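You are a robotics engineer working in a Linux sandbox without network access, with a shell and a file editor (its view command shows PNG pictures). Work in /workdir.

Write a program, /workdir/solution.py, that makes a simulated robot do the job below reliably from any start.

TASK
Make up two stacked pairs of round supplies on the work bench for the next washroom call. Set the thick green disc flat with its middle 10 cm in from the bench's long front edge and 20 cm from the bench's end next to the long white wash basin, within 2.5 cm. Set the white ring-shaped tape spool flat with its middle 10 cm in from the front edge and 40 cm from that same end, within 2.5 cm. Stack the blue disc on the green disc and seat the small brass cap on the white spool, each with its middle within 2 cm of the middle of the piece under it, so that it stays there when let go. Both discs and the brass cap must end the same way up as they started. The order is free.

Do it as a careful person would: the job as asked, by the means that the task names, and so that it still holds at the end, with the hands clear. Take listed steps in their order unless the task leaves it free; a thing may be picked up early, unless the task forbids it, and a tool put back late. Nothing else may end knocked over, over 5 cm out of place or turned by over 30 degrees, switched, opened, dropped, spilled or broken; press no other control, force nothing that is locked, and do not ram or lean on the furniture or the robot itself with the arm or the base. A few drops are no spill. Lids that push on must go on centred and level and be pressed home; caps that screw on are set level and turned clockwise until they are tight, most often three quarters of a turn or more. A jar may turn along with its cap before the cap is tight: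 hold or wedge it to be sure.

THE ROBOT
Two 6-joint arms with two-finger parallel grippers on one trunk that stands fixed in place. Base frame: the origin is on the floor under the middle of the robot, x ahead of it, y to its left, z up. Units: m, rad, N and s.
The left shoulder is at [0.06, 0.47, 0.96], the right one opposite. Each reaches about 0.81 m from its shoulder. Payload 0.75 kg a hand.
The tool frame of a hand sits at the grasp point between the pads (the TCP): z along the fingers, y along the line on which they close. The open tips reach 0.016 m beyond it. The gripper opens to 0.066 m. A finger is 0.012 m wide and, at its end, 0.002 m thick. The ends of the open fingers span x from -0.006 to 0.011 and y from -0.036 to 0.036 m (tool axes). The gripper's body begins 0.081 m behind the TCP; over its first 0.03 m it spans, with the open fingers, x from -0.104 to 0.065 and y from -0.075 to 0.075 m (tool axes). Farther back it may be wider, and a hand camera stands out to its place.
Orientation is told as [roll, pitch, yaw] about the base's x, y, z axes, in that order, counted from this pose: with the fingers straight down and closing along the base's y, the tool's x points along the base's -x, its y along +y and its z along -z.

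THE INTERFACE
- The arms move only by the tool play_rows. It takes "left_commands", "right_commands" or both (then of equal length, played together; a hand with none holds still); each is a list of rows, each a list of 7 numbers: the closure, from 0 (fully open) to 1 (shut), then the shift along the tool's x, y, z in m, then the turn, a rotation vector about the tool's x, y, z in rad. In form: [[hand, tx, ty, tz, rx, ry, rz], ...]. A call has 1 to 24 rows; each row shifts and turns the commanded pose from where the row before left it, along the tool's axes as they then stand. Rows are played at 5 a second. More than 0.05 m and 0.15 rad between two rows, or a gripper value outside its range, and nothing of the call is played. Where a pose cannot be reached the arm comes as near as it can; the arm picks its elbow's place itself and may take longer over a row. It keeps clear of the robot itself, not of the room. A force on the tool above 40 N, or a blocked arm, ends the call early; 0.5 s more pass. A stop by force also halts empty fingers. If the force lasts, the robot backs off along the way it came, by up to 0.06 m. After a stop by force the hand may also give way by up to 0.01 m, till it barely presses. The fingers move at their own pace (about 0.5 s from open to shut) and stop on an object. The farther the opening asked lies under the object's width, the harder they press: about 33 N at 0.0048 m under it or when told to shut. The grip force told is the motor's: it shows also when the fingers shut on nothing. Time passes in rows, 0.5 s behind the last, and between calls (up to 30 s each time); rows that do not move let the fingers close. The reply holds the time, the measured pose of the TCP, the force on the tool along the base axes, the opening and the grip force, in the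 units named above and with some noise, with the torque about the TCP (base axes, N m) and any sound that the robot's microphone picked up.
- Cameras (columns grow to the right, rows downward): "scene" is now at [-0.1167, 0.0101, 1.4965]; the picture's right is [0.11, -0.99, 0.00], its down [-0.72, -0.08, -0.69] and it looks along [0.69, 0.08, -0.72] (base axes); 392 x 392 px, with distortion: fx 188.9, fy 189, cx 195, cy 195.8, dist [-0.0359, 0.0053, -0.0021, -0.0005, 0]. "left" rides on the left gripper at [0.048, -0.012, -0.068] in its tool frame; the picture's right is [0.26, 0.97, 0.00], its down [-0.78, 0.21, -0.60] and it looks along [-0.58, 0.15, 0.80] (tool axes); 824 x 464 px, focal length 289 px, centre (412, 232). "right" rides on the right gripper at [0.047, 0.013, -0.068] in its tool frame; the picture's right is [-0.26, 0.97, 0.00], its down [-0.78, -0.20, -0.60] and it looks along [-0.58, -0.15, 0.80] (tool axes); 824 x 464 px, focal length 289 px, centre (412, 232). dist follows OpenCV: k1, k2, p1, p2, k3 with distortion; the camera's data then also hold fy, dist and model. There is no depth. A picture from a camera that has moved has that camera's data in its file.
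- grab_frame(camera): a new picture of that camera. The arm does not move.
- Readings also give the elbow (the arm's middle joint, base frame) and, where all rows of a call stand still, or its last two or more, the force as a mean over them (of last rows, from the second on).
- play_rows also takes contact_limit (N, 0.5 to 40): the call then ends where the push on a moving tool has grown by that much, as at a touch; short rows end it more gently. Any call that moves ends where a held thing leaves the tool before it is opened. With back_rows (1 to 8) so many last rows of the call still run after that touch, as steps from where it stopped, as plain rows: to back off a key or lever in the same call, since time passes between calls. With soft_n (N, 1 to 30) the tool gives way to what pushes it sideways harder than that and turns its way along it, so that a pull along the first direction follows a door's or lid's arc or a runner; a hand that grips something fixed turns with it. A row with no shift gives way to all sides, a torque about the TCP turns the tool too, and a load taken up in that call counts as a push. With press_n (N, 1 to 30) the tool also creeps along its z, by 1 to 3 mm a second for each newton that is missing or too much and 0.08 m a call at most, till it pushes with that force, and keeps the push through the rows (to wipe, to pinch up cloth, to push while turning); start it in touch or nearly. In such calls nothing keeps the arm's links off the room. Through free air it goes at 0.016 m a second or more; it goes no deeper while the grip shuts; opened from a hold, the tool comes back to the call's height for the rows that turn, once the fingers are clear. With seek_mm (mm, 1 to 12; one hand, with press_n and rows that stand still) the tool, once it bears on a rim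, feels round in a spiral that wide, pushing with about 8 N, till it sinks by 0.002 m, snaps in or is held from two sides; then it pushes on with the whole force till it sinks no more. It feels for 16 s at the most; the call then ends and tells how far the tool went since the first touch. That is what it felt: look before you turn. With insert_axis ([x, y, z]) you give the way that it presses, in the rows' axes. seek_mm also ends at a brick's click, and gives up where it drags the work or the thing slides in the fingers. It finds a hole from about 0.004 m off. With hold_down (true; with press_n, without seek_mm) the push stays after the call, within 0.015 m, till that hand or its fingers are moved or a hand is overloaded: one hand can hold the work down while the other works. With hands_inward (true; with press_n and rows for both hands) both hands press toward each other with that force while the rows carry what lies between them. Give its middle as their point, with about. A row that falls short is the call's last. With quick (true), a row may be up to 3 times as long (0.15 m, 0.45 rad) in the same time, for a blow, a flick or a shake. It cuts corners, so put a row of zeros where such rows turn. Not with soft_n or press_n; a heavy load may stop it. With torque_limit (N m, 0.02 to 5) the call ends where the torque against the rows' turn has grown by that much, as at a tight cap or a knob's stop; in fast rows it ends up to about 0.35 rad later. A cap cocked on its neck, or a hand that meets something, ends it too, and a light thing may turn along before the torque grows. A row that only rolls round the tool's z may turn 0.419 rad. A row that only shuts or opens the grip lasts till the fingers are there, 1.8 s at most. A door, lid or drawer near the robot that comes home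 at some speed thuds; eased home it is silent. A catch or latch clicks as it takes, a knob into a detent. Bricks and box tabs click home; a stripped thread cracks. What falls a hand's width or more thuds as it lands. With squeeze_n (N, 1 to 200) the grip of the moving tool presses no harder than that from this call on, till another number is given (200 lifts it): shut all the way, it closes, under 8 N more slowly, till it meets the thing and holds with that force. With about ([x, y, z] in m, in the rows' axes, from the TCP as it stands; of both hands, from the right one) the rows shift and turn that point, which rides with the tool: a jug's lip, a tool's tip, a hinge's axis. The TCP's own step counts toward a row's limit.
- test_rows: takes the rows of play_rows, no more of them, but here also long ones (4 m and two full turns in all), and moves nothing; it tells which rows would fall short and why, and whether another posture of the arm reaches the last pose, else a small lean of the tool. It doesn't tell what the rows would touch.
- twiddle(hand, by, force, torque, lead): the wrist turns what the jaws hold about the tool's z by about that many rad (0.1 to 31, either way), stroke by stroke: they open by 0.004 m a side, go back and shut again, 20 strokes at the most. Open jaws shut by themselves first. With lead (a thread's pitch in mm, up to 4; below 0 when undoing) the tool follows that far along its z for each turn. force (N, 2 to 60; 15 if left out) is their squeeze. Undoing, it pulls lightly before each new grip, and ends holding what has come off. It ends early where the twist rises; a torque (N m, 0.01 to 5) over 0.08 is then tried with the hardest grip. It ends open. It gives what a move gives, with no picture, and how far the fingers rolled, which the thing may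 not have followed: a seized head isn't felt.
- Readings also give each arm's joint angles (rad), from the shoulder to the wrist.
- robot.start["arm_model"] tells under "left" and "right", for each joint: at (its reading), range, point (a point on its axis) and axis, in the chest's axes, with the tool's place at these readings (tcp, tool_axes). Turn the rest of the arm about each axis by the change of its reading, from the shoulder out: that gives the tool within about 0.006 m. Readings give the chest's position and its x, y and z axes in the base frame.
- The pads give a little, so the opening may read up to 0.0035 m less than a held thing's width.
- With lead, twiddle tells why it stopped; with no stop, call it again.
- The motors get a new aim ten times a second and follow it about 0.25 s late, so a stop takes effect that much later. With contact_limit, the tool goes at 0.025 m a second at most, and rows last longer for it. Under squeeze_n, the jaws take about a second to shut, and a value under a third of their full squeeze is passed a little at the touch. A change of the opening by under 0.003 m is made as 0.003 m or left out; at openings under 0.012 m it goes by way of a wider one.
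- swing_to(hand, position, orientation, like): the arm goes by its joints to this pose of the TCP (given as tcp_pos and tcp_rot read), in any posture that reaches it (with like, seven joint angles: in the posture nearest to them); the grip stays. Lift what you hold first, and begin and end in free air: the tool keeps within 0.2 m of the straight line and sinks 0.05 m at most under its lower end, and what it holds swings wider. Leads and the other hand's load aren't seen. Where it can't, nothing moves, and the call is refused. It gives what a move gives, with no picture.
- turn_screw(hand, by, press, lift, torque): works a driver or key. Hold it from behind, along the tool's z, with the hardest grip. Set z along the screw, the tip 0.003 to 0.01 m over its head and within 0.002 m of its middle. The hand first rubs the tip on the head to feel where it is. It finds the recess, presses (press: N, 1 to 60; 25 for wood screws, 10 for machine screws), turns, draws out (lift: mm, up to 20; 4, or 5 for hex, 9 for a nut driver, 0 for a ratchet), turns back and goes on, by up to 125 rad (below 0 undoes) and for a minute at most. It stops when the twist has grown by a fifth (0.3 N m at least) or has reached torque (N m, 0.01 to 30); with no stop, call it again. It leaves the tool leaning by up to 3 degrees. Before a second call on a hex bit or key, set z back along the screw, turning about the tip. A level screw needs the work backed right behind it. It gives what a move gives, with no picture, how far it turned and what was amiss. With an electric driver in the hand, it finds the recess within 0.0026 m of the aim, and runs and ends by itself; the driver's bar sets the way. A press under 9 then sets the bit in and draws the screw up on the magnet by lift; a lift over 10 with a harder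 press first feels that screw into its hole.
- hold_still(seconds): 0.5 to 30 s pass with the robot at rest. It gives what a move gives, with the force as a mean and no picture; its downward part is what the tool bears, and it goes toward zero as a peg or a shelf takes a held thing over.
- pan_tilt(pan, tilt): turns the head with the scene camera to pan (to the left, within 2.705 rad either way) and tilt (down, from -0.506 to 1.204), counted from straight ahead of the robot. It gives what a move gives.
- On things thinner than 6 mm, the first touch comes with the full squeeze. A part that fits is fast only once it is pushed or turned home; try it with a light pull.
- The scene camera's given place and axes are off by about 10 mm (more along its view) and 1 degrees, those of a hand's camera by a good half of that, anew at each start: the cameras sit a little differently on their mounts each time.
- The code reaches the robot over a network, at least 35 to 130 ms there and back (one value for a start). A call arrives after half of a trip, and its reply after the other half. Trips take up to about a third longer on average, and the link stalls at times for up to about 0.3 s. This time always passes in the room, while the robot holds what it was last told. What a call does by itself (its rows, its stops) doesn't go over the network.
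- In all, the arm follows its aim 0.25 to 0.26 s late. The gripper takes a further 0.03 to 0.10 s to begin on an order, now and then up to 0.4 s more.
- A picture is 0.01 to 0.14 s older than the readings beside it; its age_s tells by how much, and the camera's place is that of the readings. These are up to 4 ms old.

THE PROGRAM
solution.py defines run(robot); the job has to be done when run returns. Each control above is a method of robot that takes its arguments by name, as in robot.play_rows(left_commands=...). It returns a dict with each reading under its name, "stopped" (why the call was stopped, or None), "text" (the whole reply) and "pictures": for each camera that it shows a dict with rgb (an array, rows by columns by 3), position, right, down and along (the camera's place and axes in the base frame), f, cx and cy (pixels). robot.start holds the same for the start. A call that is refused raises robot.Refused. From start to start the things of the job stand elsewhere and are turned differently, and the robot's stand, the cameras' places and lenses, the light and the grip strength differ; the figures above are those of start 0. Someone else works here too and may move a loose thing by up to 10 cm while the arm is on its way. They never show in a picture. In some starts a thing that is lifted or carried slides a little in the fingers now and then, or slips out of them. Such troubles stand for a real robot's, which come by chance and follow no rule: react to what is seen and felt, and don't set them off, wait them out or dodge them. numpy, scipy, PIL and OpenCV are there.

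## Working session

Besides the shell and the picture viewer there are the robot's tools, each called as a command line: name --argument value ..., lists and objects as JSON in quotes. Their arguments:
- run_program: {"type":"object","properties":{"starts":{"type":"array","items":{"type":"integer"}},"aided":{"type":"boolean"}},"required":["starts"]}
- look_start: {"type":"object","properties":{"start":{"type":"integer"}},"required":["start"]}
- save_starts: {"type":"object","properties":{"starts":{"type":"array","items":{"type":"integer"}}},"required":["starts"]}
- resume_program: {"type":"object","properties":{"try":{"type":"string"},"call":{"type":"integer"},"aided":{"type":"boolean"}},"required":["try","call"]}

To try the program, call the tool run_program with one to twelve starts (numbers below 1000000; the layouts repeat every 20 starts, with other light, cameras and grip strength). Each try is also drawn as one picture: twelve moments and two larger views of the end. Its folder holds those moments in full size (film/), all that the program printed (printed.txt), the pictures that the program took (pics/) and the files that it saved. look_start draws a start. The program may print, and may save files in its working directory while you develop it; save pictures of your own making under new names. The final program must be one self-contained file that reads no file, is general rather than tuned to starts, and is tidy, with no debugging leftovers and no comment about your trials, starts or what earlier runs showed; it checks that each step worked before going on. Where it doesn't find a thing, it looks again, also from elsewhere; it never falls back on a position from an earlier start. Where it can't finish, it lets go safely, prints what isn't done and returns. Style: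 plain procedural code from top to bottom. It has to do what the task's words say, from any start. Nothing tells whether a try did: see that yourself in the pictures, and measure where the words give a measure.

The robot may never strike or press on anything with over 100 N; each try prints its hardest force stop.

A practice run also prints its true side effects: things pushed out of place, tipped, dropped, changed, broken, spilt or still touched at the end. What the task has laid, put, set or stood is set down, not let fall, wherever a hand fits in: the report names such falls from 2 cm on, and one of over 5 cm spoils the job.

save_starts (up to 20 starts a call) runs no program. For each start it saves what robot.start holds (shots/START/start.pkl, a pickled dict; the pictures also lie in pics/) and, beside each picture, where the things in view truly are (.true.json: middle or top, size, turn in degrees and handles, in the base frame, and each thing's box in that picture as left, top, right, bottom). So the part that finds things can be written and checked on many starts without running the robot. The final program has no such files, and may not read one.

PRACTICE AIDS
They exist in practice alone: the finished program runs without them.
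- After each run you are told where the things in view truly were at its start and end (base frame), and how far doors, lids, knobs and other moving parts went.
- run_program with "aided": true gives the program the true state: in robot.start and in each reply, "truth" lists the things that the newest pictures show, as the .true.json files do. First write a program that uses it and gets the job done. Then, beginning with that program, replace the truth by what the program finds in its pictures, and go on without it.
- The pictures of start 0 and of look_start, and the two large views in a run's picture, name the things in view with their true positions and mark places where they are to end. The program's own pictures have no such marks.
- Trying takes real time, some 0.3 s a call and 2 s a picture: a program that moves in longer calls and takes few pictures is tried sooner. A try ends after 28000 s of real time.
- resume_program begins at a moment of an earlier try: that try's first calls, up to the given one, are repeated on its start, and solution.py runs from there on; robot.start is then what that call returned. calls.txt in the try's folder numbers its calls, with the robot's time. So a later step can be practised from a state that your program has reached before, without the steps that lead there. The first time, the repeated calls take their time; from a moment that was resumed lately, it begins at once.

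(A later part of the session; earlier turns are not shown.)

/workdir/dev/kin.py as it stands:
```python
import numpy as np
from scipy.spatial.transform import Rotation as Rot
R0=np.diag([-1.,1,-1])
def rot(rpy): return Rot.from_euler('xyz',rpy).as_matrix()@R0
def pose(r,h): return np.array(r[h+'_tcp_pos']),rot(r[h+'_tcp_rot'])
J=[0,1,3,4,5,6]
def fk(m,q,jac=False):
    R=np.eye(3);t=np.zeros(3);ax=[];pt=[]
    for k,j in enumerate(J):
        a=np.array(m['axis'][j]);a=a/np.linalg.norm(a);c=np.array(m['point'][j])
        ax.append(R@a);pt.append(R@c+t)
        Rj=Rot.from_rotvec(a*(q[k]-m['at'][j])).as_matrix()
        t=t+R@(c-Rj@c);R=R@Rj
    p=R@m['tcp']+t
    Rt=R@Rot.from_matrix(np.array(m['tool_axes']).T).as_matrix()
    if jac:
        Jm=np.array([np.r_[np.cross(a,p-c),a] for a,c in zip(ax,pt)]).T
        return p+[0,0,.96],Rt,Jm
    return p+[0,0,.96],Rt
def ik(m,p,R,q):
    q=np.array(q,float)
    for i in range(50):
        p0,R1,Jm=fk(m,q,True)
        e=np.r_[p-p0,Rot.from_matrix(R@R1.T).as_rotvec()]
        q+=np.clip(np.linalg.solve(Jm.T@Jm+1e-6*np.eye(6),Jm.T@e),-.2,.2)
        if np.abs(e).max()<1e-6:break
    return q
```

```bash
cd /workdir; cat > dev/an3.py <<'EOF'
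import pickle,sys; sys.path.insert(0,'dev')
from kin import *
np.set_printoptions(precision=0,suppress=True,linewidth=200)
start,LOG=pickle.load(open(sys.argv[1]+'/log.pkl','rb'))
last={h:np.array(start[h+'_joint angles'])[J] for h in('left','right')}
for L in LOG:
    r=L['r'];h=L['hand']
    if 'clock' not in r: continue
    m=start['arm_model'][h]
    q=np.array(r[h+'_joint angles'])[J]
    pm,Rm=pose(r,h)
    qc=ik(m,*L['cmd'],q); qm=ik(m,pm,Rm,q)
    if h=='left' or r['clock']<33: print(h[0],L['tag'],'dq',' '.join('%5.0f'%v for v in (qm-last[h])*1e3),'  q-qc',' '.join('%4.0f'%v for v in (qm-qc)*1e3))
    last[h]=qm
EOF
python3 dev/an3.py runs/004_start0
cat > dev/explore3.py <<'EOF'
import numpy as np, pickle, time
from scipy.spatial.transform import Rotation as Rot
R0=np.diag([-1.,1,-1])
LOG=[]
def run(robot):
    def sw(h,p,rpy):
        try: r=robot.swing_to(hand=h,position=p,orientation=rpy)
        except robot.Refused as e: print(e); return
        print(h,r[h+'_tcp_pos'],r[h+'_tcp_rot'],r['stopped']); return r
    def pic(r,c): LOG.append(dict(r=r,pic=robot.grab_frame(camera=c)['pictures'][c]))
    sw('right',[.35,-.45,1.15],[0,0,0])
    sw('left',[.35,.15,1.12],[0,0,0])
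    r=sw('right',[.35,-.12,1.15],[0,-1.0,1.57]); pic(r,'right')
    r=sw('left',[.35,.15,1.12],[0,0,-1.57]); pic(r,'right')
    r=sw('left',[.35,.15,1.12],[0,0,1.57]); pic(r,'right')
    r=sw('left',[.35,.08,1.17],[0,0,0]); pic(r,'right')
    r=sw('left',[.35,.08,1.17],[0,0,1.57]); pic(r,'right')
    pickle.dump((robot.start,LOG),open('log.pkl','wb'))
EOF
cp dev/explore3.py solution.py
```

```text
r swing dq  1233   297  -591     2   271   573   q-qc   -5    4   16    2   -5   -5
r go dq     2   489  -373     2  -619     1   q-qc   -3    3   23    4    9   -4
r hold dq     0     3    -6    -0     1     0   q-qc   -3    6   16    4    9   -4
r hold dq     0    -1     2    -1    -5     1   q-qc   -2    5   18    2    5   -3
r down dq    -1     1    -2     2    -7    -1   q-qc   -3    8    3    4    9   -4
r down dq     0    -1    13    -0   -14     0   q-qc   -2    8    3    4    6   -4
r down dq     0     0     8    -2   -10     2   q-qc   -2    9   -1    2    7   -2
r down dq    -0     5    -3     1    -2    -3   q-qc   -2   15  -16    2   15   -5
r down dq     0    -2    13    -0   -11     0   q-qc   -2   14  -14    2   15   -5
r down dq     0     6    -2    -0    -3     0   q-qc   -2   20  -26    2   22   -5
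r down dq     0    -0    25    -1   -18     1   q-qc   -2   20  -11    2   14   -4
r down dq    -0    -2    18     0   -16    -0   q-qc   -2   18   -3    2    8   -4
r up   dq     0     2    -4    -0     4     0   q-qc   -2   20    3    2    1   -4
r up   dq     0     0    -1     0    11    -1   q-qc   -2   20   13    2    2   -5
r up   dq     0    -1    -9    -1     9     2   q-qc   -2   19   14    1    0   -3
r up   dq     0     0   -13    -0    11     0   q-qc   -1   19   12    1    0   -3
r up   dq    -0     2   -12     0    12    -0   q-qc   -1   19   12    1    2   -3
r up   dq     0     0    -9    -0     9     0   q-qc   -1   19   16    1   -1   -2
r up   dq     0    -0   -11    -0     9     0   q-qc   -1   17   17    1   -2   -2
r up   dq    -0    -1    -5     0     6    -0   q-qc   -1   15   25    1   -8   -2
r down dq    -0     1    -1     0     1    -0   q-qc   -1   17   11    1    4   -2
r down dq    -0    -1     4     0   -10    -0   q-qc   -1   17    2    1    5   -2
r down dq     0     1     6    -0    -7     0   q-qc   -1   20   -4    1    9   -2
r down dq     0    -1    10    -0    -9     0   q-qc   -1   20   -5    1   10   -2
r down dq    -0    -0    12     0   -12    -0   q-qc   -1   20   -5    1    9   -2
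r down dq     0    -2    21    -0   -16     0   q-qc   -1   19    6    1    3   -2
r out  dq     0     9   -25     1    12    -1   q-qc   -1    8   17    1   -2   -3
r out  dq    -0    18   -36     0    18    -0   q-qc   -1    4   21    2   -3   -3
r out  dq     0    26   -46    -0    20     0   q-qc   -1    8   19    2   -4   -3
r out  dq     0    16   -30    -0    13     0   q-qc   -1   -1   38    1  -13   -3
r out  dq    -0    26   -49     0    23    -0   q-qc   -1   -4   44    1  -17   -3
r out  dq    -0    33   -67     0    34    -0   q-qc   -1   -7   45    2  -16   -3
r in   dq    -0     0    -1    -0     0     0   q-qc   -1   29  -24    2   17   -3
r in   dq     0     0    57    -1   -27     2   q-qc   -1   58  -22    1   18   -2
l swing dq  -351   385  -286    -2   -93  -844   q-qc    2   -3   26    0   -5    6
l go dq    -2   339  -147    -3  -529    -4   q-qc   -0   10   11   -3   11    3
l hold dq    -1     5    -9     2    -2    -1   q-qc   -1   15    3   -1    9    2
l hold dq    -0     1    -3     0     1    -0   q-qc   -2   17   -0   -0   10    1
l down dq     0     1     2    -0   -11     0   q-qc   -2   18   -8   -1    9    2
l down dq    -0    -0    15     0   -10    -1   q-qc   -2   17   -2   -0    9    0
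l down dq     0    -0     5    -0    -8     1   q-qc   -2   16   -6   -0   11    1
l down dq     0     2     3    -0    -7     0   q-qc   -1   18  -12   -1   13    2
l down dq    -0    -2     8     0   -10    -0   q-qc   -2   15  -13   -0   12    1
l down dq     0     1     8    -0    -6     0   q-qc   -1   15  -14   -1   15    2
l down dq    -0     2     1     0    -4    -1   q-qc   -2   17  -21   -0   21    1
l down dq     1     1    16    -1   -14     2   q-qc   -1   17  -13   -1   15    2
l up   dq    -0     1    -1     0     5    -0   q-qc   -1   19   -6   -1   11    2
l up   dq    -0     1    -8     0    12    -1   q-qc   -1   21   -6   -0   13    1
l up   dq    -0    -2    -8     0     8    -0   q-qc   -1   20   -5   -0   11    1
l up   dq     0     1    -1    -0     4     0   q-qc   -1   21    2   -0    6    1
l up   dq     0    -1    -8    -0    11     2   q-qc   -1   21    3   -1    7    2
l up   dq    -1     1    -7     0    10    -1   q-qc   -1   23    5   -1    8    2
l up   dq     0    -3    -1    -0     5     0   q-qc   -1   20   13   -1    3    2
l up   dq    -0     2   -18     0    15    -1   q-qc   -2   23    4   -0    8    0
l down dq     0    -1     1    -0    -4     1   q-qc   -1   22   -4   -1   13    2
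l down dq    -0     0     4     0    -9    -0   q-qc   -1   22  -10   -1   14    2
l down dq     0     0    15     0   -14    -1   q-qc   -1   22   -4   -0   10    1
l down dq     0    -0     7    -0    -9     1   q-qc   -1   21   -6   -1   11    2
l down dq    -0     2    10     0    -9    -0   q-qc   -1   22   -5   -1   11    2
l down dq     0    -1    12    -0   -11     0   q-qc   -1   20   -1   -1    9    2
l out  dq    -0     1    -9     0     3    -1   q-qc   -1    7   15   -0    2    1
l out  dq     1    20   -33    -0    13     1   q-qc   -0   12    9   -1    3    2
l out  dq    -1    13   -25     0    12    -1   q-qc   -1   10   11   -0    3    1
l out  dq     0    19   -30    -0    13     1   q-qc   -0   13    9   -1    4    3
l out  dq     0    12   -25    -0    11     0   q-qc   -0    9   14   -1    1    3
l out  dq     0    19   -37    -0    19     0   q-qc    0   11    8   -1    7    3
l in   dq    -1     1     5     1    -4    -2   q-qc   -0   29  -17   -1   16    2
l in   dq     0     3    31    -0   -15     1   q-qc   -0   48  -15   -1   14    3
l in   dq    -0   -15    45     0   -23    -0   q-qc   -0   48    2   -1    4    3
l in   dq     0   -15    27    -0   -12     0   q-qc   -0   49    1   -1    4    3
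l in   dq     0   -11    21    -0    -7     0   q-qc   -0   52   -4   -1    8    3
l in   dq     0   -14    24    -0   -13     0   q-qc   -0   52   -5   -1    7    3
l left dq    -0    -3     5     0    -2    -0   q-qc    3   49   -0   -1    5    3
l left dq    -3    -1     3     1    -4    -5   q-qc    3   48    2    0    1   -1
l left dq    -2    -0    -1    -2     1     1   q-qc    4   48    1   -2    3   -1
l left dq    -0     0    -1    -1     1     0   q-qc    6   48    1   -3    3   -1
l left dq    -4    -2     3    -1    -1     2   q-qc    5   47    4   -3    2    2
l rght dq    -0     0    -1     0     1    -0   q-qc    2   47    3   -3    3    1
l rght dq     0    -1     0    -0     0     0   q-qc   -1   46    3   -3    3    1
l rght dq     1     0    -1    -0     1     1   q-qc   -3   46    2   -4    3    2
l rght dq     1    -3     9     4    -9    -3   q-qc   -5   43   11    0   -5   -0
l rght dq     5    -1     0     0     0    -0   q-qc   -4   42   12    0   -5   -1
l rght dq     3    -2     3     2    -2     1   q-qc   -3   40   15    2   -7    0
l go dq     1     3    86    -1  -115     0   q-qc   -2   20    2    1    1    0
l touch dq     0    10    35    -2   -52     3   q-qc   -2  -21  -41   -1   79    4
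l hold dq    -0     0    -8     1    20    -3   q-qc   -2  -21  -50   -0   99    0
l go dq     3   -16  -197     0   235    -0   q-qc    1   41  -15   -0   24    0
l swing dq     0    -0    18    -0   -24     0   q-qc    1   41    2   -0    0    0
l far dq    -0   172  -164     3  -404    -2   q-qc    1   14    5    3   12   -2
l far dq     0   106  -152    -2   -60     1   q-qc    2    9   17    0    4   -1
l far dq     0   113  -201     1    51     2   q-qc    2    2   34    2   -8    1
l far dq     0    55  -111    -3    52     2   q-qc    2  -23   91   -2  -45    4
l far dq    -0     1    -2     0     1    -0   q-qc    2  -10   24   -1  -13    3
l far dq    -1  -204   457    -0  -183    -3   q-qc    1  -27  160   -1  -75   -0
l far dq    -1  -179   259     2    44    -2   q-qc    1  -10  112    0  -61   -2
l go dq    -3  -629   381    -1   933    -0   q-qc   -2   -4   59   -0  -27   -2
l go dq  -511  -340   297    -0    33   -12   q-qc  -11  -11   32   -0   -3  -15
```

run_program --starts '[0]' --aided true

```text
start 0: the program ran to its end; ended at 10 s after 12 calls; force stops 0; side effects: none; picture: runs/005_start0/film.png
truly, at the start (base frame, m): rim block middle [0.563, -0.231, 0.871], turned 148.0 degrees; thread tape spool middle [0.592, 0.421, 0.867], turned -105.0 degrees; cistern tablet middle [0.615, 0.074, 0.869], turned 67.0 degrees; brass stop end middle [0.582, 0.268, 0.869], turned 98.0 degrees
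truly, at the end (base frame, m): rim block middle [0.563, -0.231, 0.871], turned 148.0 degrees; thread tape spool middle [0.592, 0.421, 0.867], turned -105.0 degrees; cistern tablet middle [0.615, 0.074, 0.869], turned 67.0 degrees; brass stop end middle [0.582, 0.268, 0.869], turned 98.0 degrees
right [0.3544, -0.4509, 1.1377] [-0.002, 0.035, -0.002] None
left [0.3478, 0.1497, 1.1142] [0.011, 0.012, -0.003] None
right [0.3514, -0.1219, 1.1484] [0.005, -0.986, 1.562] None
left [0.3494, 0.1494, 1.114] [-0.012, 0.014, -1.564] None
left [0.3494, 0.149, 1.1143] [0.016, -0.012, 1.564] None
it found no way there; nothing moved
it found no way there; nothing moved
```

```bash
cd /workdir; cat > dev/an4.py <<'EOF'
import pickle,sys,cv2; sys.path.insert(0,'dev')
from kin import *
start,LOG=pickle.load(open('runs/005_start0/log.pkl','rb'))
def proj(p,X):
    d=np.atleast_2d(X)-p['position']
    z=d@p['along']
    return np.c_[p['cx']+p['f']*(d@p['right'])/z,p['cy']+p['f']*(d@p['down'])/z]
ims=[]
for i,L in enumerate(LOG[:3]):
    p=L['pic'];t,R=pose(L['r'],'left')
    a,b=np.meshgrid(np.arange(-.15,.15,.0005),np.arange(-.25,.04,.0005))
    X=t+a.reshape(-1,1)*R[:,0 if i==0 else 1]+b.reshape(-1,1)*R[:,2]
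    uv=proj(p,X).reshape(*a.shape,2).astype(np.float32)
    im=cv2.remap(p['rgb'][:,:,::-1].copy(),uv[...,0],uv[...,1],cv2.INTER_CUBIC)
    im=(255*(im/255.)**.5).astype(np.uint8)
    for k in range(0,600,50): cv2.line(im,(k,0),(k,580),(0,0,255) if k==300 else (0,200,200),1)
    for k in range(0,600,50): cv2.line(im,(0,k),(600,k),(0,0,255) if k==500 else (0,200,200),1)
    ims.append(im)
raw=[cv2.resize((255*(L['pic']['rgb'][:,:,::-1]/255.)**.6).astype(np.uint8),(600,338)) for L in LOG[:3]]
cv2.imwrite('pics/a.png',np.vstack([np.hstack(ims),np.hstack(raw)]))
EOF
python3 dev/an4.py
```

```text
(no output)
```

View /workdir/pics/a.png

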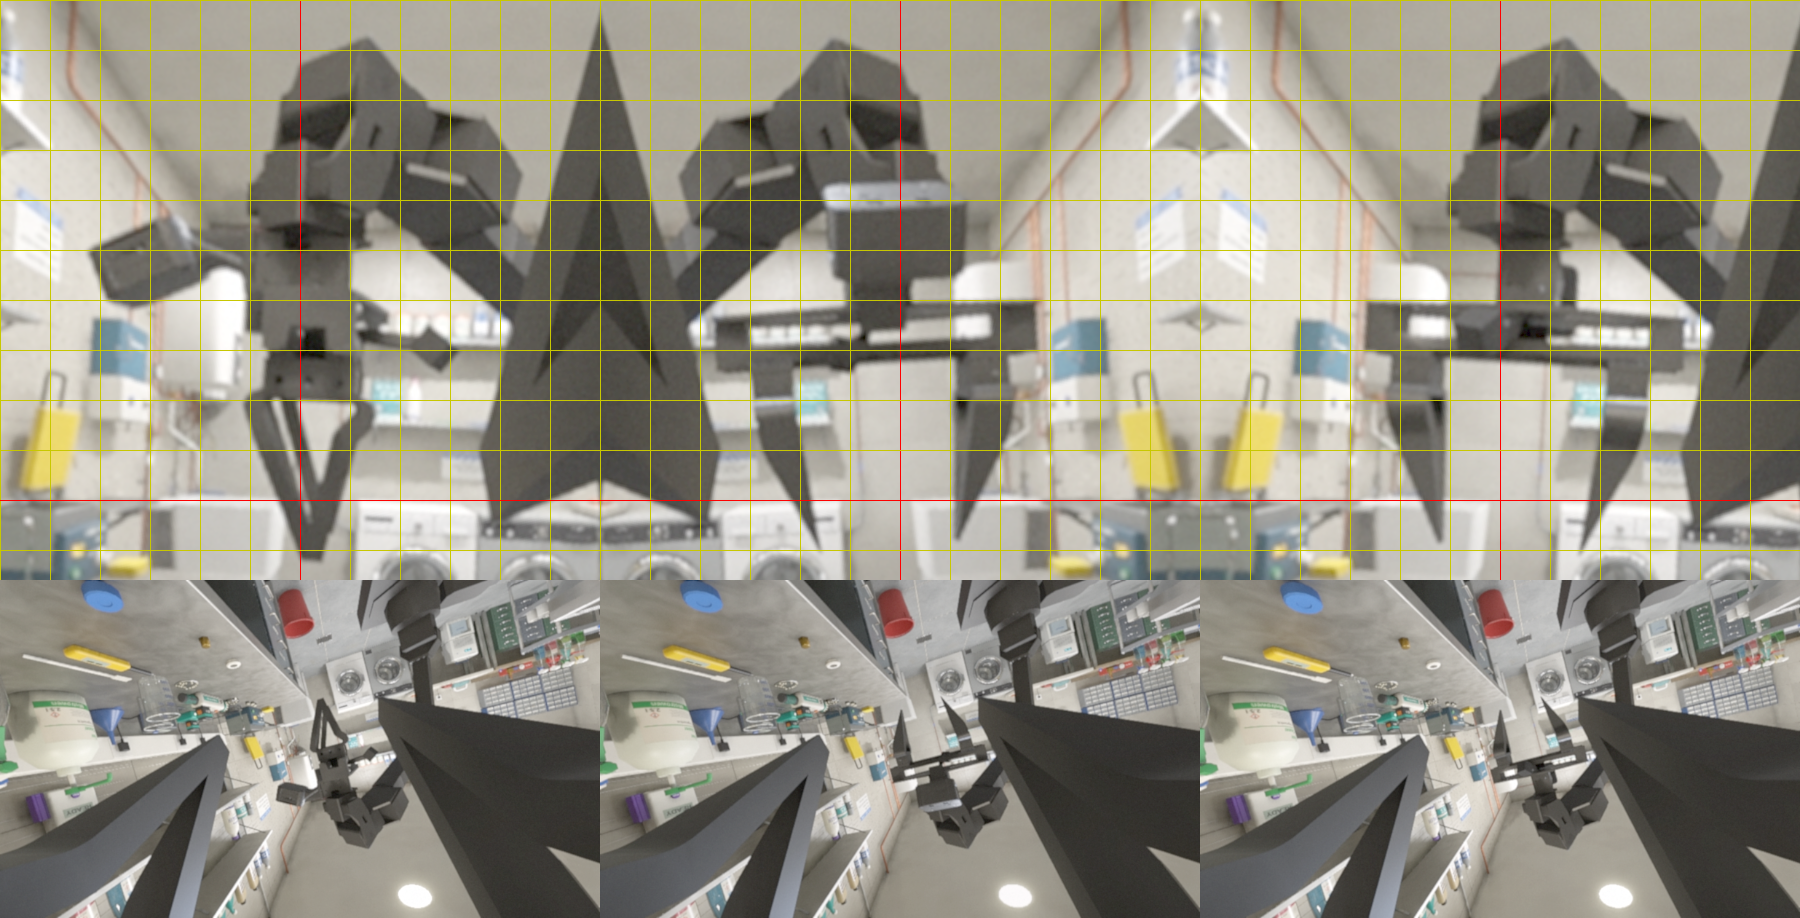

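```bash
cd /workdir; cat > dev/vis0.py <<'EOF'
import numpy as np,cv2
from scipy.spatial.transform import Rotation as Rot
from scipy.optimize import least_squares
from scipy import ndimage as ndi
def axes(p): return Rot.from_matrix(np.c_[p['right'],p['down'],p['along']]).as_matrix()
def rays(p,uv):
    uv=np.asarray(uv,float).reshape(-1,2)
    if 'dist' in p:
        K=np.array([[p['f'],0,p['cx']],[0,p['fy'],p['cy']],[0,0,1]])
        n=cv2.undistortPoints(uv.reshape(-1,1,2),K,np.array(p['dist'])).reshape(-1,2)
    else: n=(uv-[p['cx'],p['cy']])/p['f']
    d=np.c_[n,np.ones(len(n))]
    return d/np.linalg.norm(d,axis=1)[:,None]
def manhattan(p,R,mask=None,dbg=False):
    g=cv2.cvtColor(p['rgb'],cv2.COLOR_RGB2GRAY)
    g2=(255*(g/255.)**.7).astype(np.uint8)
    seg=cv2.createLineSegmentDetector(cv2.LSD_REFINE_STD,1.0 if 'dist' in p else .8).detect(g2)[0].reshape(-1,4)
    L=np.hypot(*(seg[:,2:]-seg[:,:2]).T)
    keep=L>(12 if 'dist' in p else 18)
    if mask is not None:
        mid=((seg[:,2:]+seg[:,:2])/2).astype(int); keep&=~mask[mid[:,1].clip(0,g.shape[0]-1),mid[:,0].clip(0,g.shape[1]-1)]
    seg=seg[keep];L=L[keep]
    a,b=rays(p,seg[:,:2]),rays(p,seg[:,2:])
    n=np.cross(a,b);n/=np.linalg.norm(n,axis=1)[:,None]
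    m=a+b;m/=np.linalg.norm(m,axis=1)[:,None]
    R1=R.copy()
    sig=.003+.35/np.minimum(L,200)
    for wide in [.08,.06,.04,.03,.02,.015,.01,.007,.005,.003,0,0,0]:
        nw=n@R1.T; mw=m@R1.T
        s=np.sqrt(1-mw**2).clip(.15)
        e=nw/s
        k=np.abs(e).argmin(1);i=np.arange(len(k))
        e=e[i,k]
        Jm=np.cross(nw,np.eye(3)[k])/s[i,k][:,None]
        w=1/sig**2/(1+(e/(1.5*sig+wide))**2)**2
        H=(Jm.T*w)@Jm+np.eye(3)/.05**2
        d=Rot.from_matrix(R1@R.T).as_rotvec()
        R1=Rot.from_rotvec(-np.linalg.solve(H,Jm.T@(w*e)+d/.05**2)).as_matrix()@R1
    sd=np.sqrt(np.diag(np.linalg.inv(H)))
    if dbg:
        im=p['rgb'][:,:,::-1].copy()
        for s_,k_,e_,sg in zip(seg,k,e,sig):
            cv2.line(im,tuple(s_[:2].astype(int)),tuple(s_[2:].astype(int)),[(0,0,255),(0,255,0),(255,0,0)][k_] if abs(e_)<2*sg else (0,255,255),1)
        return R1,sd,im
    return R1,sd
EOF
cat > dev/an5.py <<'EOF'
import pickle,sys; sys.path.insert(0,'dev')
from kin import *; from vis0 import *
np.set_printoptions(precision=2,suppress=True,linewidth=200)
ims=[]
for run in ['003_start0','004_start0']:
  start,LOG=pickle.load(open('runs/'+run+'/log.pkl','rb'))
  for L in LOG:
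    r=L['r']
    if 'clock' in r: last=r
    for c,p in r.get('pictures',{}).items():
        R=axes(p)
        g=cv2.cvtColor(p['rgb'],cv2.COLOR_RGB2GRAY)
        R1,sd,im=manhattan(p,R,None,True)
        d=Rot.from_matrix(R1@R.T).as_rotvec()
        if c!='scene':
            t,Rt=pose(last,c)
            print(c[0],t,'tilt %.0f'%np.degrees(np.arccos(-Rt[2,2])),'base',np.degrees(d),'tool',np.degrees(Rt.T@d),'sd',np.degrees(sd)); ims.append(im)
        else: print(c,np.degrees(d),np.degrees(sd))
ims=[ims[i] for i in [1,3,5,6,7,8,17,18,20,21,22,23]]
cv2.imwrite('pics/a.png',cv2.resize(np.vstack([np.hstack(ims[i:i+3]) for i in range(0,12,3)]),None,fx=.7,fy=.7,interpolation=cv2.INTER_AREA))
for i in range(20):
    s=pickle.load(open(f'shots/{i}/start.pkl','rb'))
    out=[]
    for c in('scene','left','right'):
        p=s['pictures'][c];R=axes(p);R1,sd=manhattan(p,R)
        out+= [np.degrees(Rot.from_matrix(R1@R.T).as_rotvec()),np.degrees(sd).max().round(2)]
    print(i,*out)
EOF
python3 dev/an5.py
```

```text
l [0.36 0.25 1.1 ] tilt 0 base [ 3.19 -1.43  2.19] tool [-3.42  0.72 -2.19] sd [0.1  0.1  0.09]
l [0.45 0.3  1.05] tilt 0 base [ 3.32 -0.7   1.79] tool [-3.32  0.7  -1.81] sd [0.11 0.09 0.08]
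l [0.5 0.3 1. ] tilt 1 base [ 3.5 -0.6  1.6] tool [-3.46  0.72 -1.64] sd [0.13 0.12 0.08]
l [0.5 0.2 1. ] tilt 10 base [ 3.04 -0.73  1.59] tool [-3.21  0.94 -1.08] sd [0.13 0.14 0.12]
l [0.52 0.15 0.98] tilt 20 base [ 2.5  -0.77  1.22] tool [-2.77  0.78 -0.28] sd [0.11 0.14 0.12]
l [0.53 0.15 0.94] tilt 28 base [ 2.1  -0.53 -0.02] tool [-1.79  0.75  0.96] sd [0.12 0.15 0.05]
l [0.55 0.13 0.94] tilt 39 base [ 1.64 -0.24  0.37] tool [-1.39  0.73  0.64] sd [0.07 0.15 0.13]
l [0.5  0.35 0.95] tilt 9 base [ 2.86 -0.23  0.84] tool [-2.92  0.53 -0.39] sd [0.11 0.1  0.09]
l [0.5  0.35 0.95] tilt 24 base [2.25 0.15 0.41] tool [-2.12  0.73  0.47] sd [0.1  0.1  0.12]
l [0.45 0.2  1.05] tilt 10 base [ 3.6  -1.53  2.42] tool [-3.37  0.76 -3.03] sd [0.12 0.14 0.07]
l [0.3 0.5 1.1] tilt 1 base [3.09 0.93 1.96] tool [-3.17  0.53 -1.99] sd [0.11 0.12 0.07]
l [0.3 0.5 1.1] tilt 1 base [3.04 0.91 1.99] tool [-3.11  0.49 -2.01] sd [0.11 0.12 0.07]
l [0.3 0.5 1.1] tilt 1 base [3.07 1.03 1.98] tool [-3.16  0.61 -2.01] sd [0.12 0.11 0.06]
l [0.3 0.5 1.1] tilt 1 base [3.04 1.04 1.99] tool [-3.13  0.62 -2.02] sd [0.12 0.1  0.07]
l [0.3 0.5 1.1] tilt 1 base [3.02 1.01 2.02] tool [-3.11  0.59 -2.06] sd [0.12 0.14 0.07]
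scene [-0.23 -0.08 -0.49] [0.09 0.19 0.11]
r [ 0.35 -0.4   1.12] tilt 1 base [ 0.24 -0.59 -3.1 ] tool [-0.09 -0.59  3.11] sd [0.09 0.14 0.07]
r [ 0.39 -0.2   1.09] tilt 1 base [ 0.43 -0.67 -3.13] tool [ 0.05 -0.74  3.14] sd [0.05 0.19 0.07]
r [ 0.45 -0.15  1.05] tilt 1 base [ 0.55 -0.45 -3.12] tool [-0.21 -0.64  3.13] sd [0.09 0.16 0.07]
r [ 0.5  -0.25  0.98] tilt 2 base [ 0.53 -0.54 -3.27] tool [-0.34 -0.66  3.28] sd [0.12 0.24 0.08]
r [ 0.5  -0.1   0.99] tilt 9 base [ 0.75  0.35 -3.35] tool [-0.28 -0.16  3.44] sd [0.12 0.15 0.08]
r [ 0.52 -0.08  0.94] tilt 17 base [ 1.06  0.73 -3.32] tool [-0.27 -0.07  3.56] sd [0.11 0.18 0.1 ]
r [ 0.53 -0.03  0.94] tilt 29 base [ 1.77  0.71 -3.17] tool [-0.02 -0.64  3.65] sd [0.11 0.2  0.1 ]
r [ 0.55 -0.    0.93] tilt 44 base [ 2.25 -0.18 -2.85] tool [ 0.92 -1.65  3.11] sd [0.1  0.11 0.07]
r [ 0.5  -0.26  0.93] tilt 9 base [ 0.75 -0.54 -3.42] tool [ 0.08 -0.76  3.46] sd [0.1  0.18 0.09]
r [ 0.5  -0.26  0.94] tilt 23 base [ 1.38 -0.05 -3.48] tool [ 0.23 -0.58  3.69] sd [0.12 0.19 0.1 ]
r [ 0.4  -0.1   1.04] tilt 10 base [ 0.17 -0.76 -2.93] tool [-0.09 -0.58  2.97] sd [0.12 0.15 0.07]
r [ 0.3  -0.4   1.12] tilt 1 base [ 0.22 -0.56 -3.09] tool [-0.05 -0.55  3.1 ] sd [0.09 0.15 0.07]
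r [ 0.58 -0.07  0.89] tilt 24 base [ 1.27 -0.31 -2.38] tool [ 0.23 -1.03  2.49] sd [0.13 0.25 0.07]
r [ 0.58 -0.07  0.88] tilt 27 base [ 1.35 -0.02 -2.2 ] tool [ 0.04 -0.85  2.44] sd [0.13 0.28 0.08]
r [ 0.58 -0.07  0.88] tilt 28 base [ 1.63 -0.75 -2.27] tool [ 0.3  -1.59  2.39] sd [0.13 0.27 0.08]
l [0.58 0.18 0.92] tilt 17 base [ 3.12 -0.76  2.2 ] tool [-3.61  0.83 -1.18] sd [0.1  0.18 0.11]
l [0.58 0.18 0.9 ] tilt 19 base [ 2.92 -0.73  2.53] tool [-3.57  0.76 -1.46] sd [0.14 0.19 0.11]
l [0.58 0.18 0.88] tilt 19 base [ 3.61 -0.52  5.92] tool [-5.17  1.27 -4.47] sd [0.15 0.13 0.27]
0 [-0.14 -0.12 -0.35] 0.16 [ 3.21 -2.14  2.45] 0.09 [-0.17 -0.7  -3.26] 0.13
1 [ 0.32 -0.15 -0.97] 0.16 [-2.02 -0.7  -4.74] 0.11 [-1.08 -0.88 -0.9 ] 0.13
2 [-0.99 -0.91 -0.25] 0.19 [ 1.74 -2.26  1.1 ] 0.1 [-0.54  1.13  1.62] 0.17
3 [-1.08  1.29  0.63] 0.2 [-1.96 -0.16  2.08] 0.11 [-0.95 -0.93 -1.98] 0.13
4 [-0.52  0.13 -0.15] 0.18 [-2.81  0.56  0.99] 0.12 [-4.05 -0.99 -1.55] 0.13
5 [-0.46 -0.9  -0.05] 0.26 [-0.81 -1.11  4.52] 0.11 [ 3.6  -0.88 -1.67] 0.12
6 [0.09 0.04 1.13] 0.14 [ 1.66  2.01 -5.  ] 0.1 [-1.12 -0.57  0.28] 0.12
7 [-0.51 -1.18  0.96] 0.17 [-3.72  0.19 -1.57] 0.12 [-2.07 -1.38 -1.67] 0.11
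8 [ 0.11 -0.02 -0.29] 0.19 [ 0.26  1.37 -2.93] 0.1 [-1.18 -0.21  0.03] 0.11
9 [0.31 0.9  0.3 ] 0.16 [ 1.24 -0.11 -2.9 ] 0.12 [ 0.64  0.72 -1.12] 0.12
10 [0.51 0.19 0.55] 0.18 [ 0.24 -1.46  0.77] 0.11 [ 0.68 -0.43 -0.37] 0.13
11 [ 0.13 -0.93 -0.38] 0.14 [1.19 1.16 1.93] 0.12 [ 2.98 -2.66 -2.2 ] 0.12
12 [0.02 0.18 0.2 ] 0.2 [-2.85  1.25  0.62] 0.11 [-0.54 -0.67  1.81] 0.13
13 [ 0.33  0.55 -0.32] 0.17 [ 2.17 -2.62  1.58] 0.11 [ 3.06 -1.53 -5.49] 0.1
14 [-0.06  0.68  1.37] 0.15 [ 2.83 -1.    1.88] 0.11 [ 0.81 -1.19 -1.73] 0.12
15 [-0.7  -0.35  0.46] 0.23 [-2.52  1.72  0.29] 0.1 [-2.24 -0.13  5.21] 0.12
16 [-0.74  0.31 -0.33] 0.14 [ 0.11 -1.62 -0.77] 0.11 [0.92 0.35 2.22] 0.12
17 [ 0.42 -0.18  0.13] 0.16 [ 3.24 -3.28  2.03] 0.11 [ 2.63 -1.86  2.28] 0.1
18 [0.34 1.07 0.66] 0.2 [ 0.98 -1.29 -0.95] 0.12 [-1.45  1.49  1.39] 0.12
19 [-0.37 -0.43  0.04] 0.23 [-0.48  1.21  2.34] 0.12 [-5.16 -0.24  1.21] 0.11
```

```bash
cd /workdir; cat > dev/an6.py <<'EOF'
import pickle,sys; sys.path.insert(0,'dev')
from kin import *; from vis0 import *
np.set_printoptions(precision=2,suppress=True,linewidth=200)
start,LOG=pickle.load(open('runs/003_start0/log.pkl','rb'))
D=[]
for L in LOG:
    r=L['r']
    if 'clock' in r: last=r
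    for c,p in r.get('pictures',{}).items():
        if c=='scene':continue
        t,Rt=pose(last,c)
        D.append((c,p,last[c+'_opening'],Rt.T@(p['position']-t),Rt.T@axes(p)))
for d in D[:3]+D[10:15]+D[16:18]: print(d[0],d[2],d[3]*1e3,d[4].ravel())
def edges(par,o):
    w,a,b,t,c,ti=par
    out=[]
    for sg in(-1,1):
        s=np.linspace(.001,.02,20);y=o/2
        out.append((np.c_[-w-a*s,sg*(y+ti*s),.016-s]))
        out.append((np.c_[np.linspace(-w*.8,w*.8,10),np.full(10,sg*y),np.full(10,.016)]))
        s=np.linspace(.002,.02,20)
        out.append((np.c_[w+b*s,sg*(y+t+c*s),.016-s]))
    return out
def proj(p,C,Rc,X):
    d=(X-C)@Rc
    return d[:,:2]/d[:,2:]*p['f']+[p['cx'],p['cy']]
def meas(p,C,Rc,E,rng):
    g=cv2.GaussianBlur(np.log(p['rgb'].astype(np.float32).mean(2)+20),(0,0),.6)
    gl=cv2.GaussianBlur(p['rgb'].astype(np.float32).mean(2),(0,0),.6)
    out=[]
    for k,X in enumerate(E):
        uv=proj(p,C,Rc,X);d=uv[-1]-uv[0];n=np.array([d[1],-d[0]])/np.hypot(*d)
        inside=proj(p,C,Rc,np.vstack(E[k//3*3:k//3*3+3]).mean(0)[None])[0]
        if n@(uv.mean(0)-inside)<0:n=-n
        s=np.arange(-rng,rng+.01,.25)
        P=uv[:,None]+s[None,:,None]*n
        v=ndi.map_coordinates(g if rng>3 else gl,[P[...,1],P[...,0]],order=3)
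        gr=np.gradient(v,axis=1);j=gr.argmax(1)
        out.append((uv+s[j][:,None]*n,n,gr.max(1)))
    return out
sets={'left':[D[i] for i in (3,4,7,10,11,12)],'right':[D[i] for i in (19,20,21)]}
par=np.array([.006,.3,.3,.002,.35,0])
Cs={h:sets[h][0][3].copy() for h in sets}
Cs['left']+=[-.001,0.0,0.00]
for rng in(25,15,8,5,3,2,2):
    M={h:[meas(d[1],Cs[h],d[4],edges(par,d[2]),rng) for d in sets[h]] for h in sets}
    def f(x):
        r=[]
        for i,h in enumerate(sets):
            for d,m in zip(sets[h],M[h]):
                for X,(e,n,w) in zip(edges(x[:6],d[2]),m):
                    r.append((proj(d[1],x[6+3*i:9+3*i],d[4],X)-e)@n)
        return np.concatenate(r+[(x[:6]-[.006,.3,.3,.002,.35,0])/np.array([.001,.1,.1,.001,.1,.02])*(5 if rng>5 else .3)])
    s=least_squares(f,np.r_[par,Cs['left'],Cs['right']],loss='cauchy',f_scale=rng/4,x_scale='jac')
    par=s.x[:6];Cs={'left':s.x[6:9],'right':s.x[9:]}
    print(rng,par*[1e3,1,1,1e3,1,1],s.x[6:]*1e3,np.median(np.abs(s.fun)))
ims=[]
for h in sets:
    for d in sets[h][-3:]:
        im=cv2.resize(d[1]['rgb'][100:330,200:620,::-1],None,fx=2,fy=2)
        for X in edges(par,d[2]):
            for u in (proj(d[1],Cs[h],d[4],X)-[200,100]+.5)*2-.5: cv2.circle(im,tuple(np.round(u).astype(int)),1,(0,0,255),-1)
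        ims.append(im)
cv2.imwrite('pics/a.png',np.vstack([np.hstack(ims[i:i+2]) for i in (0,2)]))
EOF
python3 dev/an6.py
```

```text
left 0.0659 [ 47.67 -12.04 -68.47] [ 0.26 -0.78 -0.58  0.97  0.21  0.15  0.   -0.6   0.8 ]
left 0.0659 [ 46.9  -11.37 -68.36] [ 0.26 -0.78 -0.58  0.97  0.21  0.15  0.   -0.6   0.8 ]
left 0.0659 [ 47.39 -11.95 -68.47] [ 0.26 -0.78 -0.58  0.97  0.21  0.15  0.   -0.6   0.8 ]
left 0.0659 [ 47.89 -11.85 -68.6 ] [ 0.26 -0.78 -0.58  0.97  0.21  0.15  0.   -0.6   0.8 ]
left 0.0459 [ 47.31 -11.82 -68.75] [ 0.26 -0.78 -0.58  0.97  0.21  0.15  0.   -0.6   0.8 ]
left 0.0259 [ 47.39 -11.98 -68.79] [ 0.26 -0.78 -0.58  0.97  0.21  0.15 -0.   -0.6   0.8 ]
left 0.0 [ 47.29 -12.   -68.79] [ 0.26 -0.78 -0.58  0.97  0.21  0.15 -0.   -0.6   0.8 ]
left 0.0659 [ 47.39 -12.5  -68.59] [ 0.26 -0.78 -0.58  0.97  0.21  0.15  0.   -0.6   0.8 ]
right 0.0659 [ 48.22  11.99 -67.26] [-0.26 -0.78 -0.58  0.97 -0.2  -0.15  0.   -0.6   0.8 ]
right 0.0659 [ 48.64  12.31 -67.28] [-0.25 -0.78 -0.58  0.97 -0.2  -0.15  0.   -0.6   0.8 ]
25 [4.91 0.33 0.22 2.14 0.37 0.08] [ 46.1   -8.63 -69.9   43.16  12.95 -59.46] 0.6613483353223474
15 [4.92 0.3  0.24 1.58 0.32 0.07] [ 46.23  -8.65 -70.3   43.15  12.93 -59.43] 0.45008647258225865
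8 [4.91 0.31 0.23 1.67 0.33 0.07] [ 46.24  -8.66 -70.29  43.13  12.94 -59.43] 0.4527817651244113
5 [5.04 0.32 0.22 0.99 0.37 0.08] [ 46.1   -8.68 -70.27  42.97  12.95 -59.4 ] 0.3660890697278073
3 [5.1  0.33 0.23 1.09 0.33 0.08] [ 46.13  -8.69 -70.22  42.99  12.99 -59.53] 0.32466311828993855
2 [5.15 0.33 0.24 1.1  0.31 0.08] [ 46.13  -8.7  -70.12  42.94  13.   -59.29] 0.25812556739912307
2 [5.19 0.33 0.23 0.75 0.32 0.08] [ 46.07  -8.7  -70.14  42.89  13.   -59.38] 0.2566295117332209
```

View /workdir/pics/a.png

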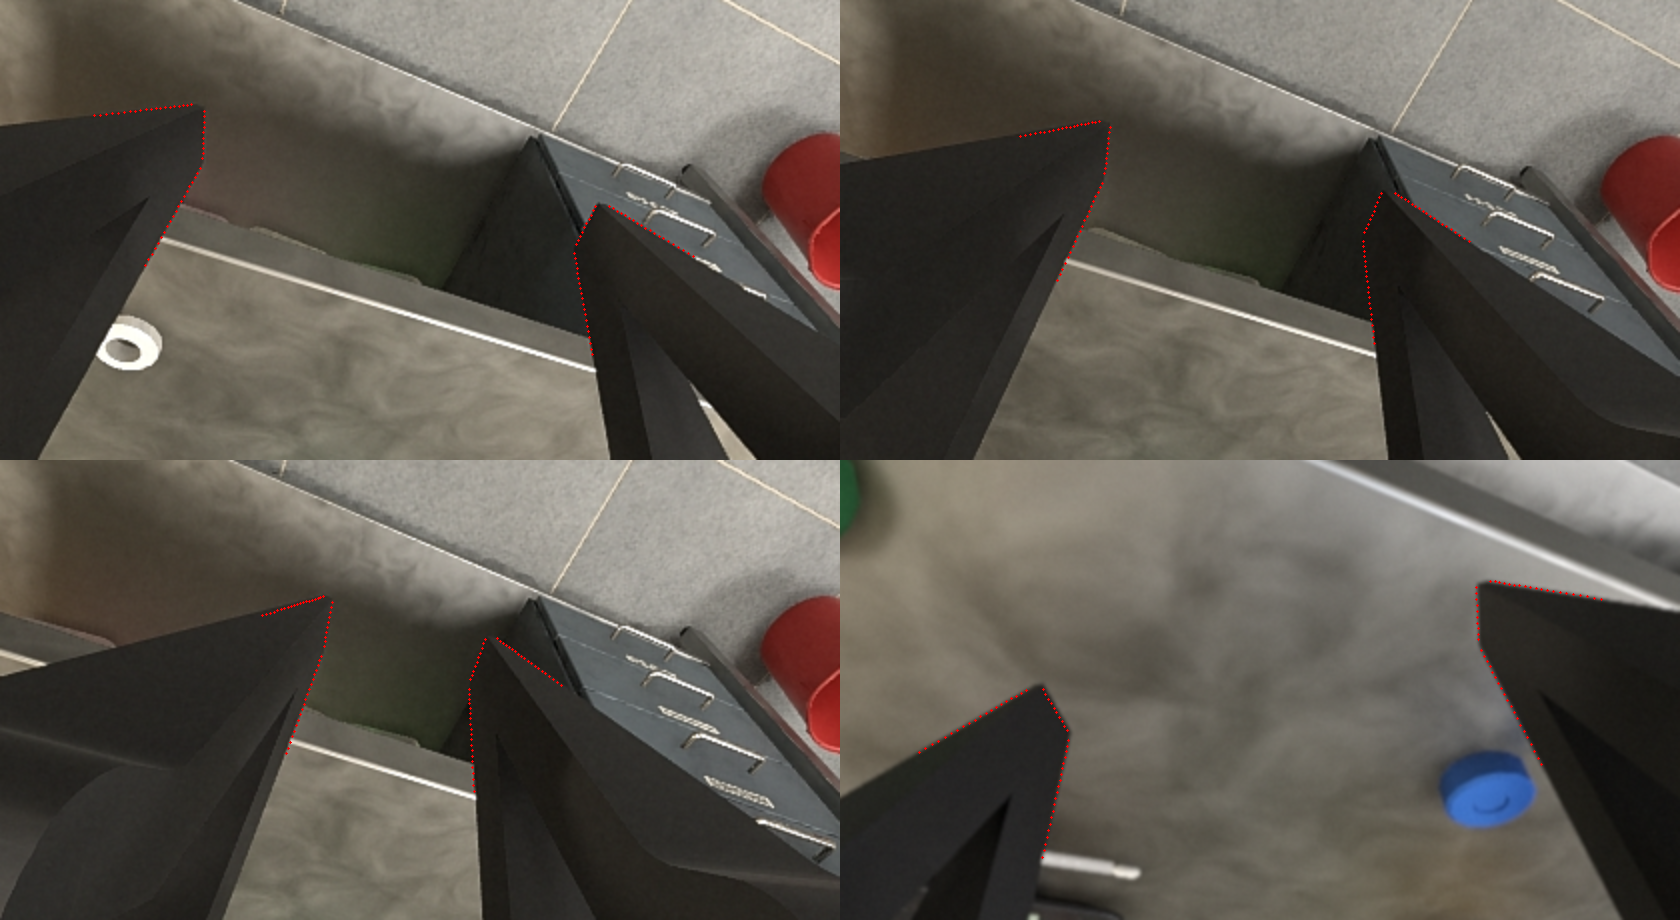

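```bash
cd /workdir; cat > dev/an7.py <<'EOF'
import pickle,sys; sys.path.insert(0,'dev')
from kin import *; from vis0 import *
np.set_printoptions(precision=2,suppress=True,linewidth=200)
start,LOG=pickle.load(open('runs/003_start0/log.pkl','rb'))
NM={'rim block':'green','cistern tablet':'blue','thread tape spool':'spool','brass stop end':'cap'}
T={NM[t['name']]:(np.r_[t['centre'][:2],.86],np.radians(t['yaw'])) for t in start['truth'] if t['name'] in NM}
EYE={'left':np.array([46.07,-8.7,-70.14])/1e3,'right':np.array([42.89,13,-59.38])/1e3}
V=[]
for L in LOG:
    r=L['r']
    if 'clock' in r: last=r
    for c,p in r.get('pictures',{}).items():
        if c=='scene':continue
        t,Rt=pose(last,c);R=axes(p);R1,sd=manhattan(p,R)
        V.append(dict(p=p,R=R1,C=t+R1@R.T@Rt@EYE[c],h=c,t=t))
pickle.dump((T,V),open('dev/v0.pkl','wb'))
def ring(r,z,n=48,yaw=0):
    a=yaw+np.arange(n)*2*np.pi/n; return np.c_[r*np.cos(a),r*np.sin(a),np.full(n,z)]
def proj(v,X):
    d=(X-v['C'])@v['R']; return d[:,:2]/d[:,2:]*v['p']['f']+[v['p']['cx'],v['p']['cy']]
ims=[]
for i,k in [(3,'spool'),(8,'spool'),(5,'cap'),(4,'cap'),(6,'blue'),(22,'blue'),(24,'green'),(19,'green'),(22,'spool')]:
    v=V[i];pos,yaw=T[k]
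    rs={'spool':[(.022,0),(.022,.0145),(.011,.0145)],'cap':[(.0133,0,6,yaw+np.pi/6),(.0133,.008,6,yaw+np.pi/6),(.0105,.019)],'blue':[(.022,0),(.022,.018)],'green':[(.026,0),(.026,.022)]}[k]
    c=proj(v,pos[None]+[0,0,.01])[0].astype(int);s=70
    im=cv2.resize(cv2.getRectSubPix(v['p']['rgb'][:,:,::-1].copy(),(2*s+1,2*s+1),tuple(map(float,c))),None,fx=4,fy=4,interpolation=cv2.INTER_CUBIC)
    for a in rs:
        uv=(proj(v,ring(*a)+pos)-c+s+.5)*4-.5
        cv2.polylines(im,[(uv*16).astype(np.int32)],True,(0,0,255),1,cv2.LINE_AA,4)
    ims.append(im)
cv2.imwrite('pics/a.png',cv2.resize(np.vstack([np.hstack(ims[i:i+3]) for i in (0,3,6)]),None,fx=.8,fy=.8))
EOF
python3 dev/an7.py
```

```text
(no output)
```

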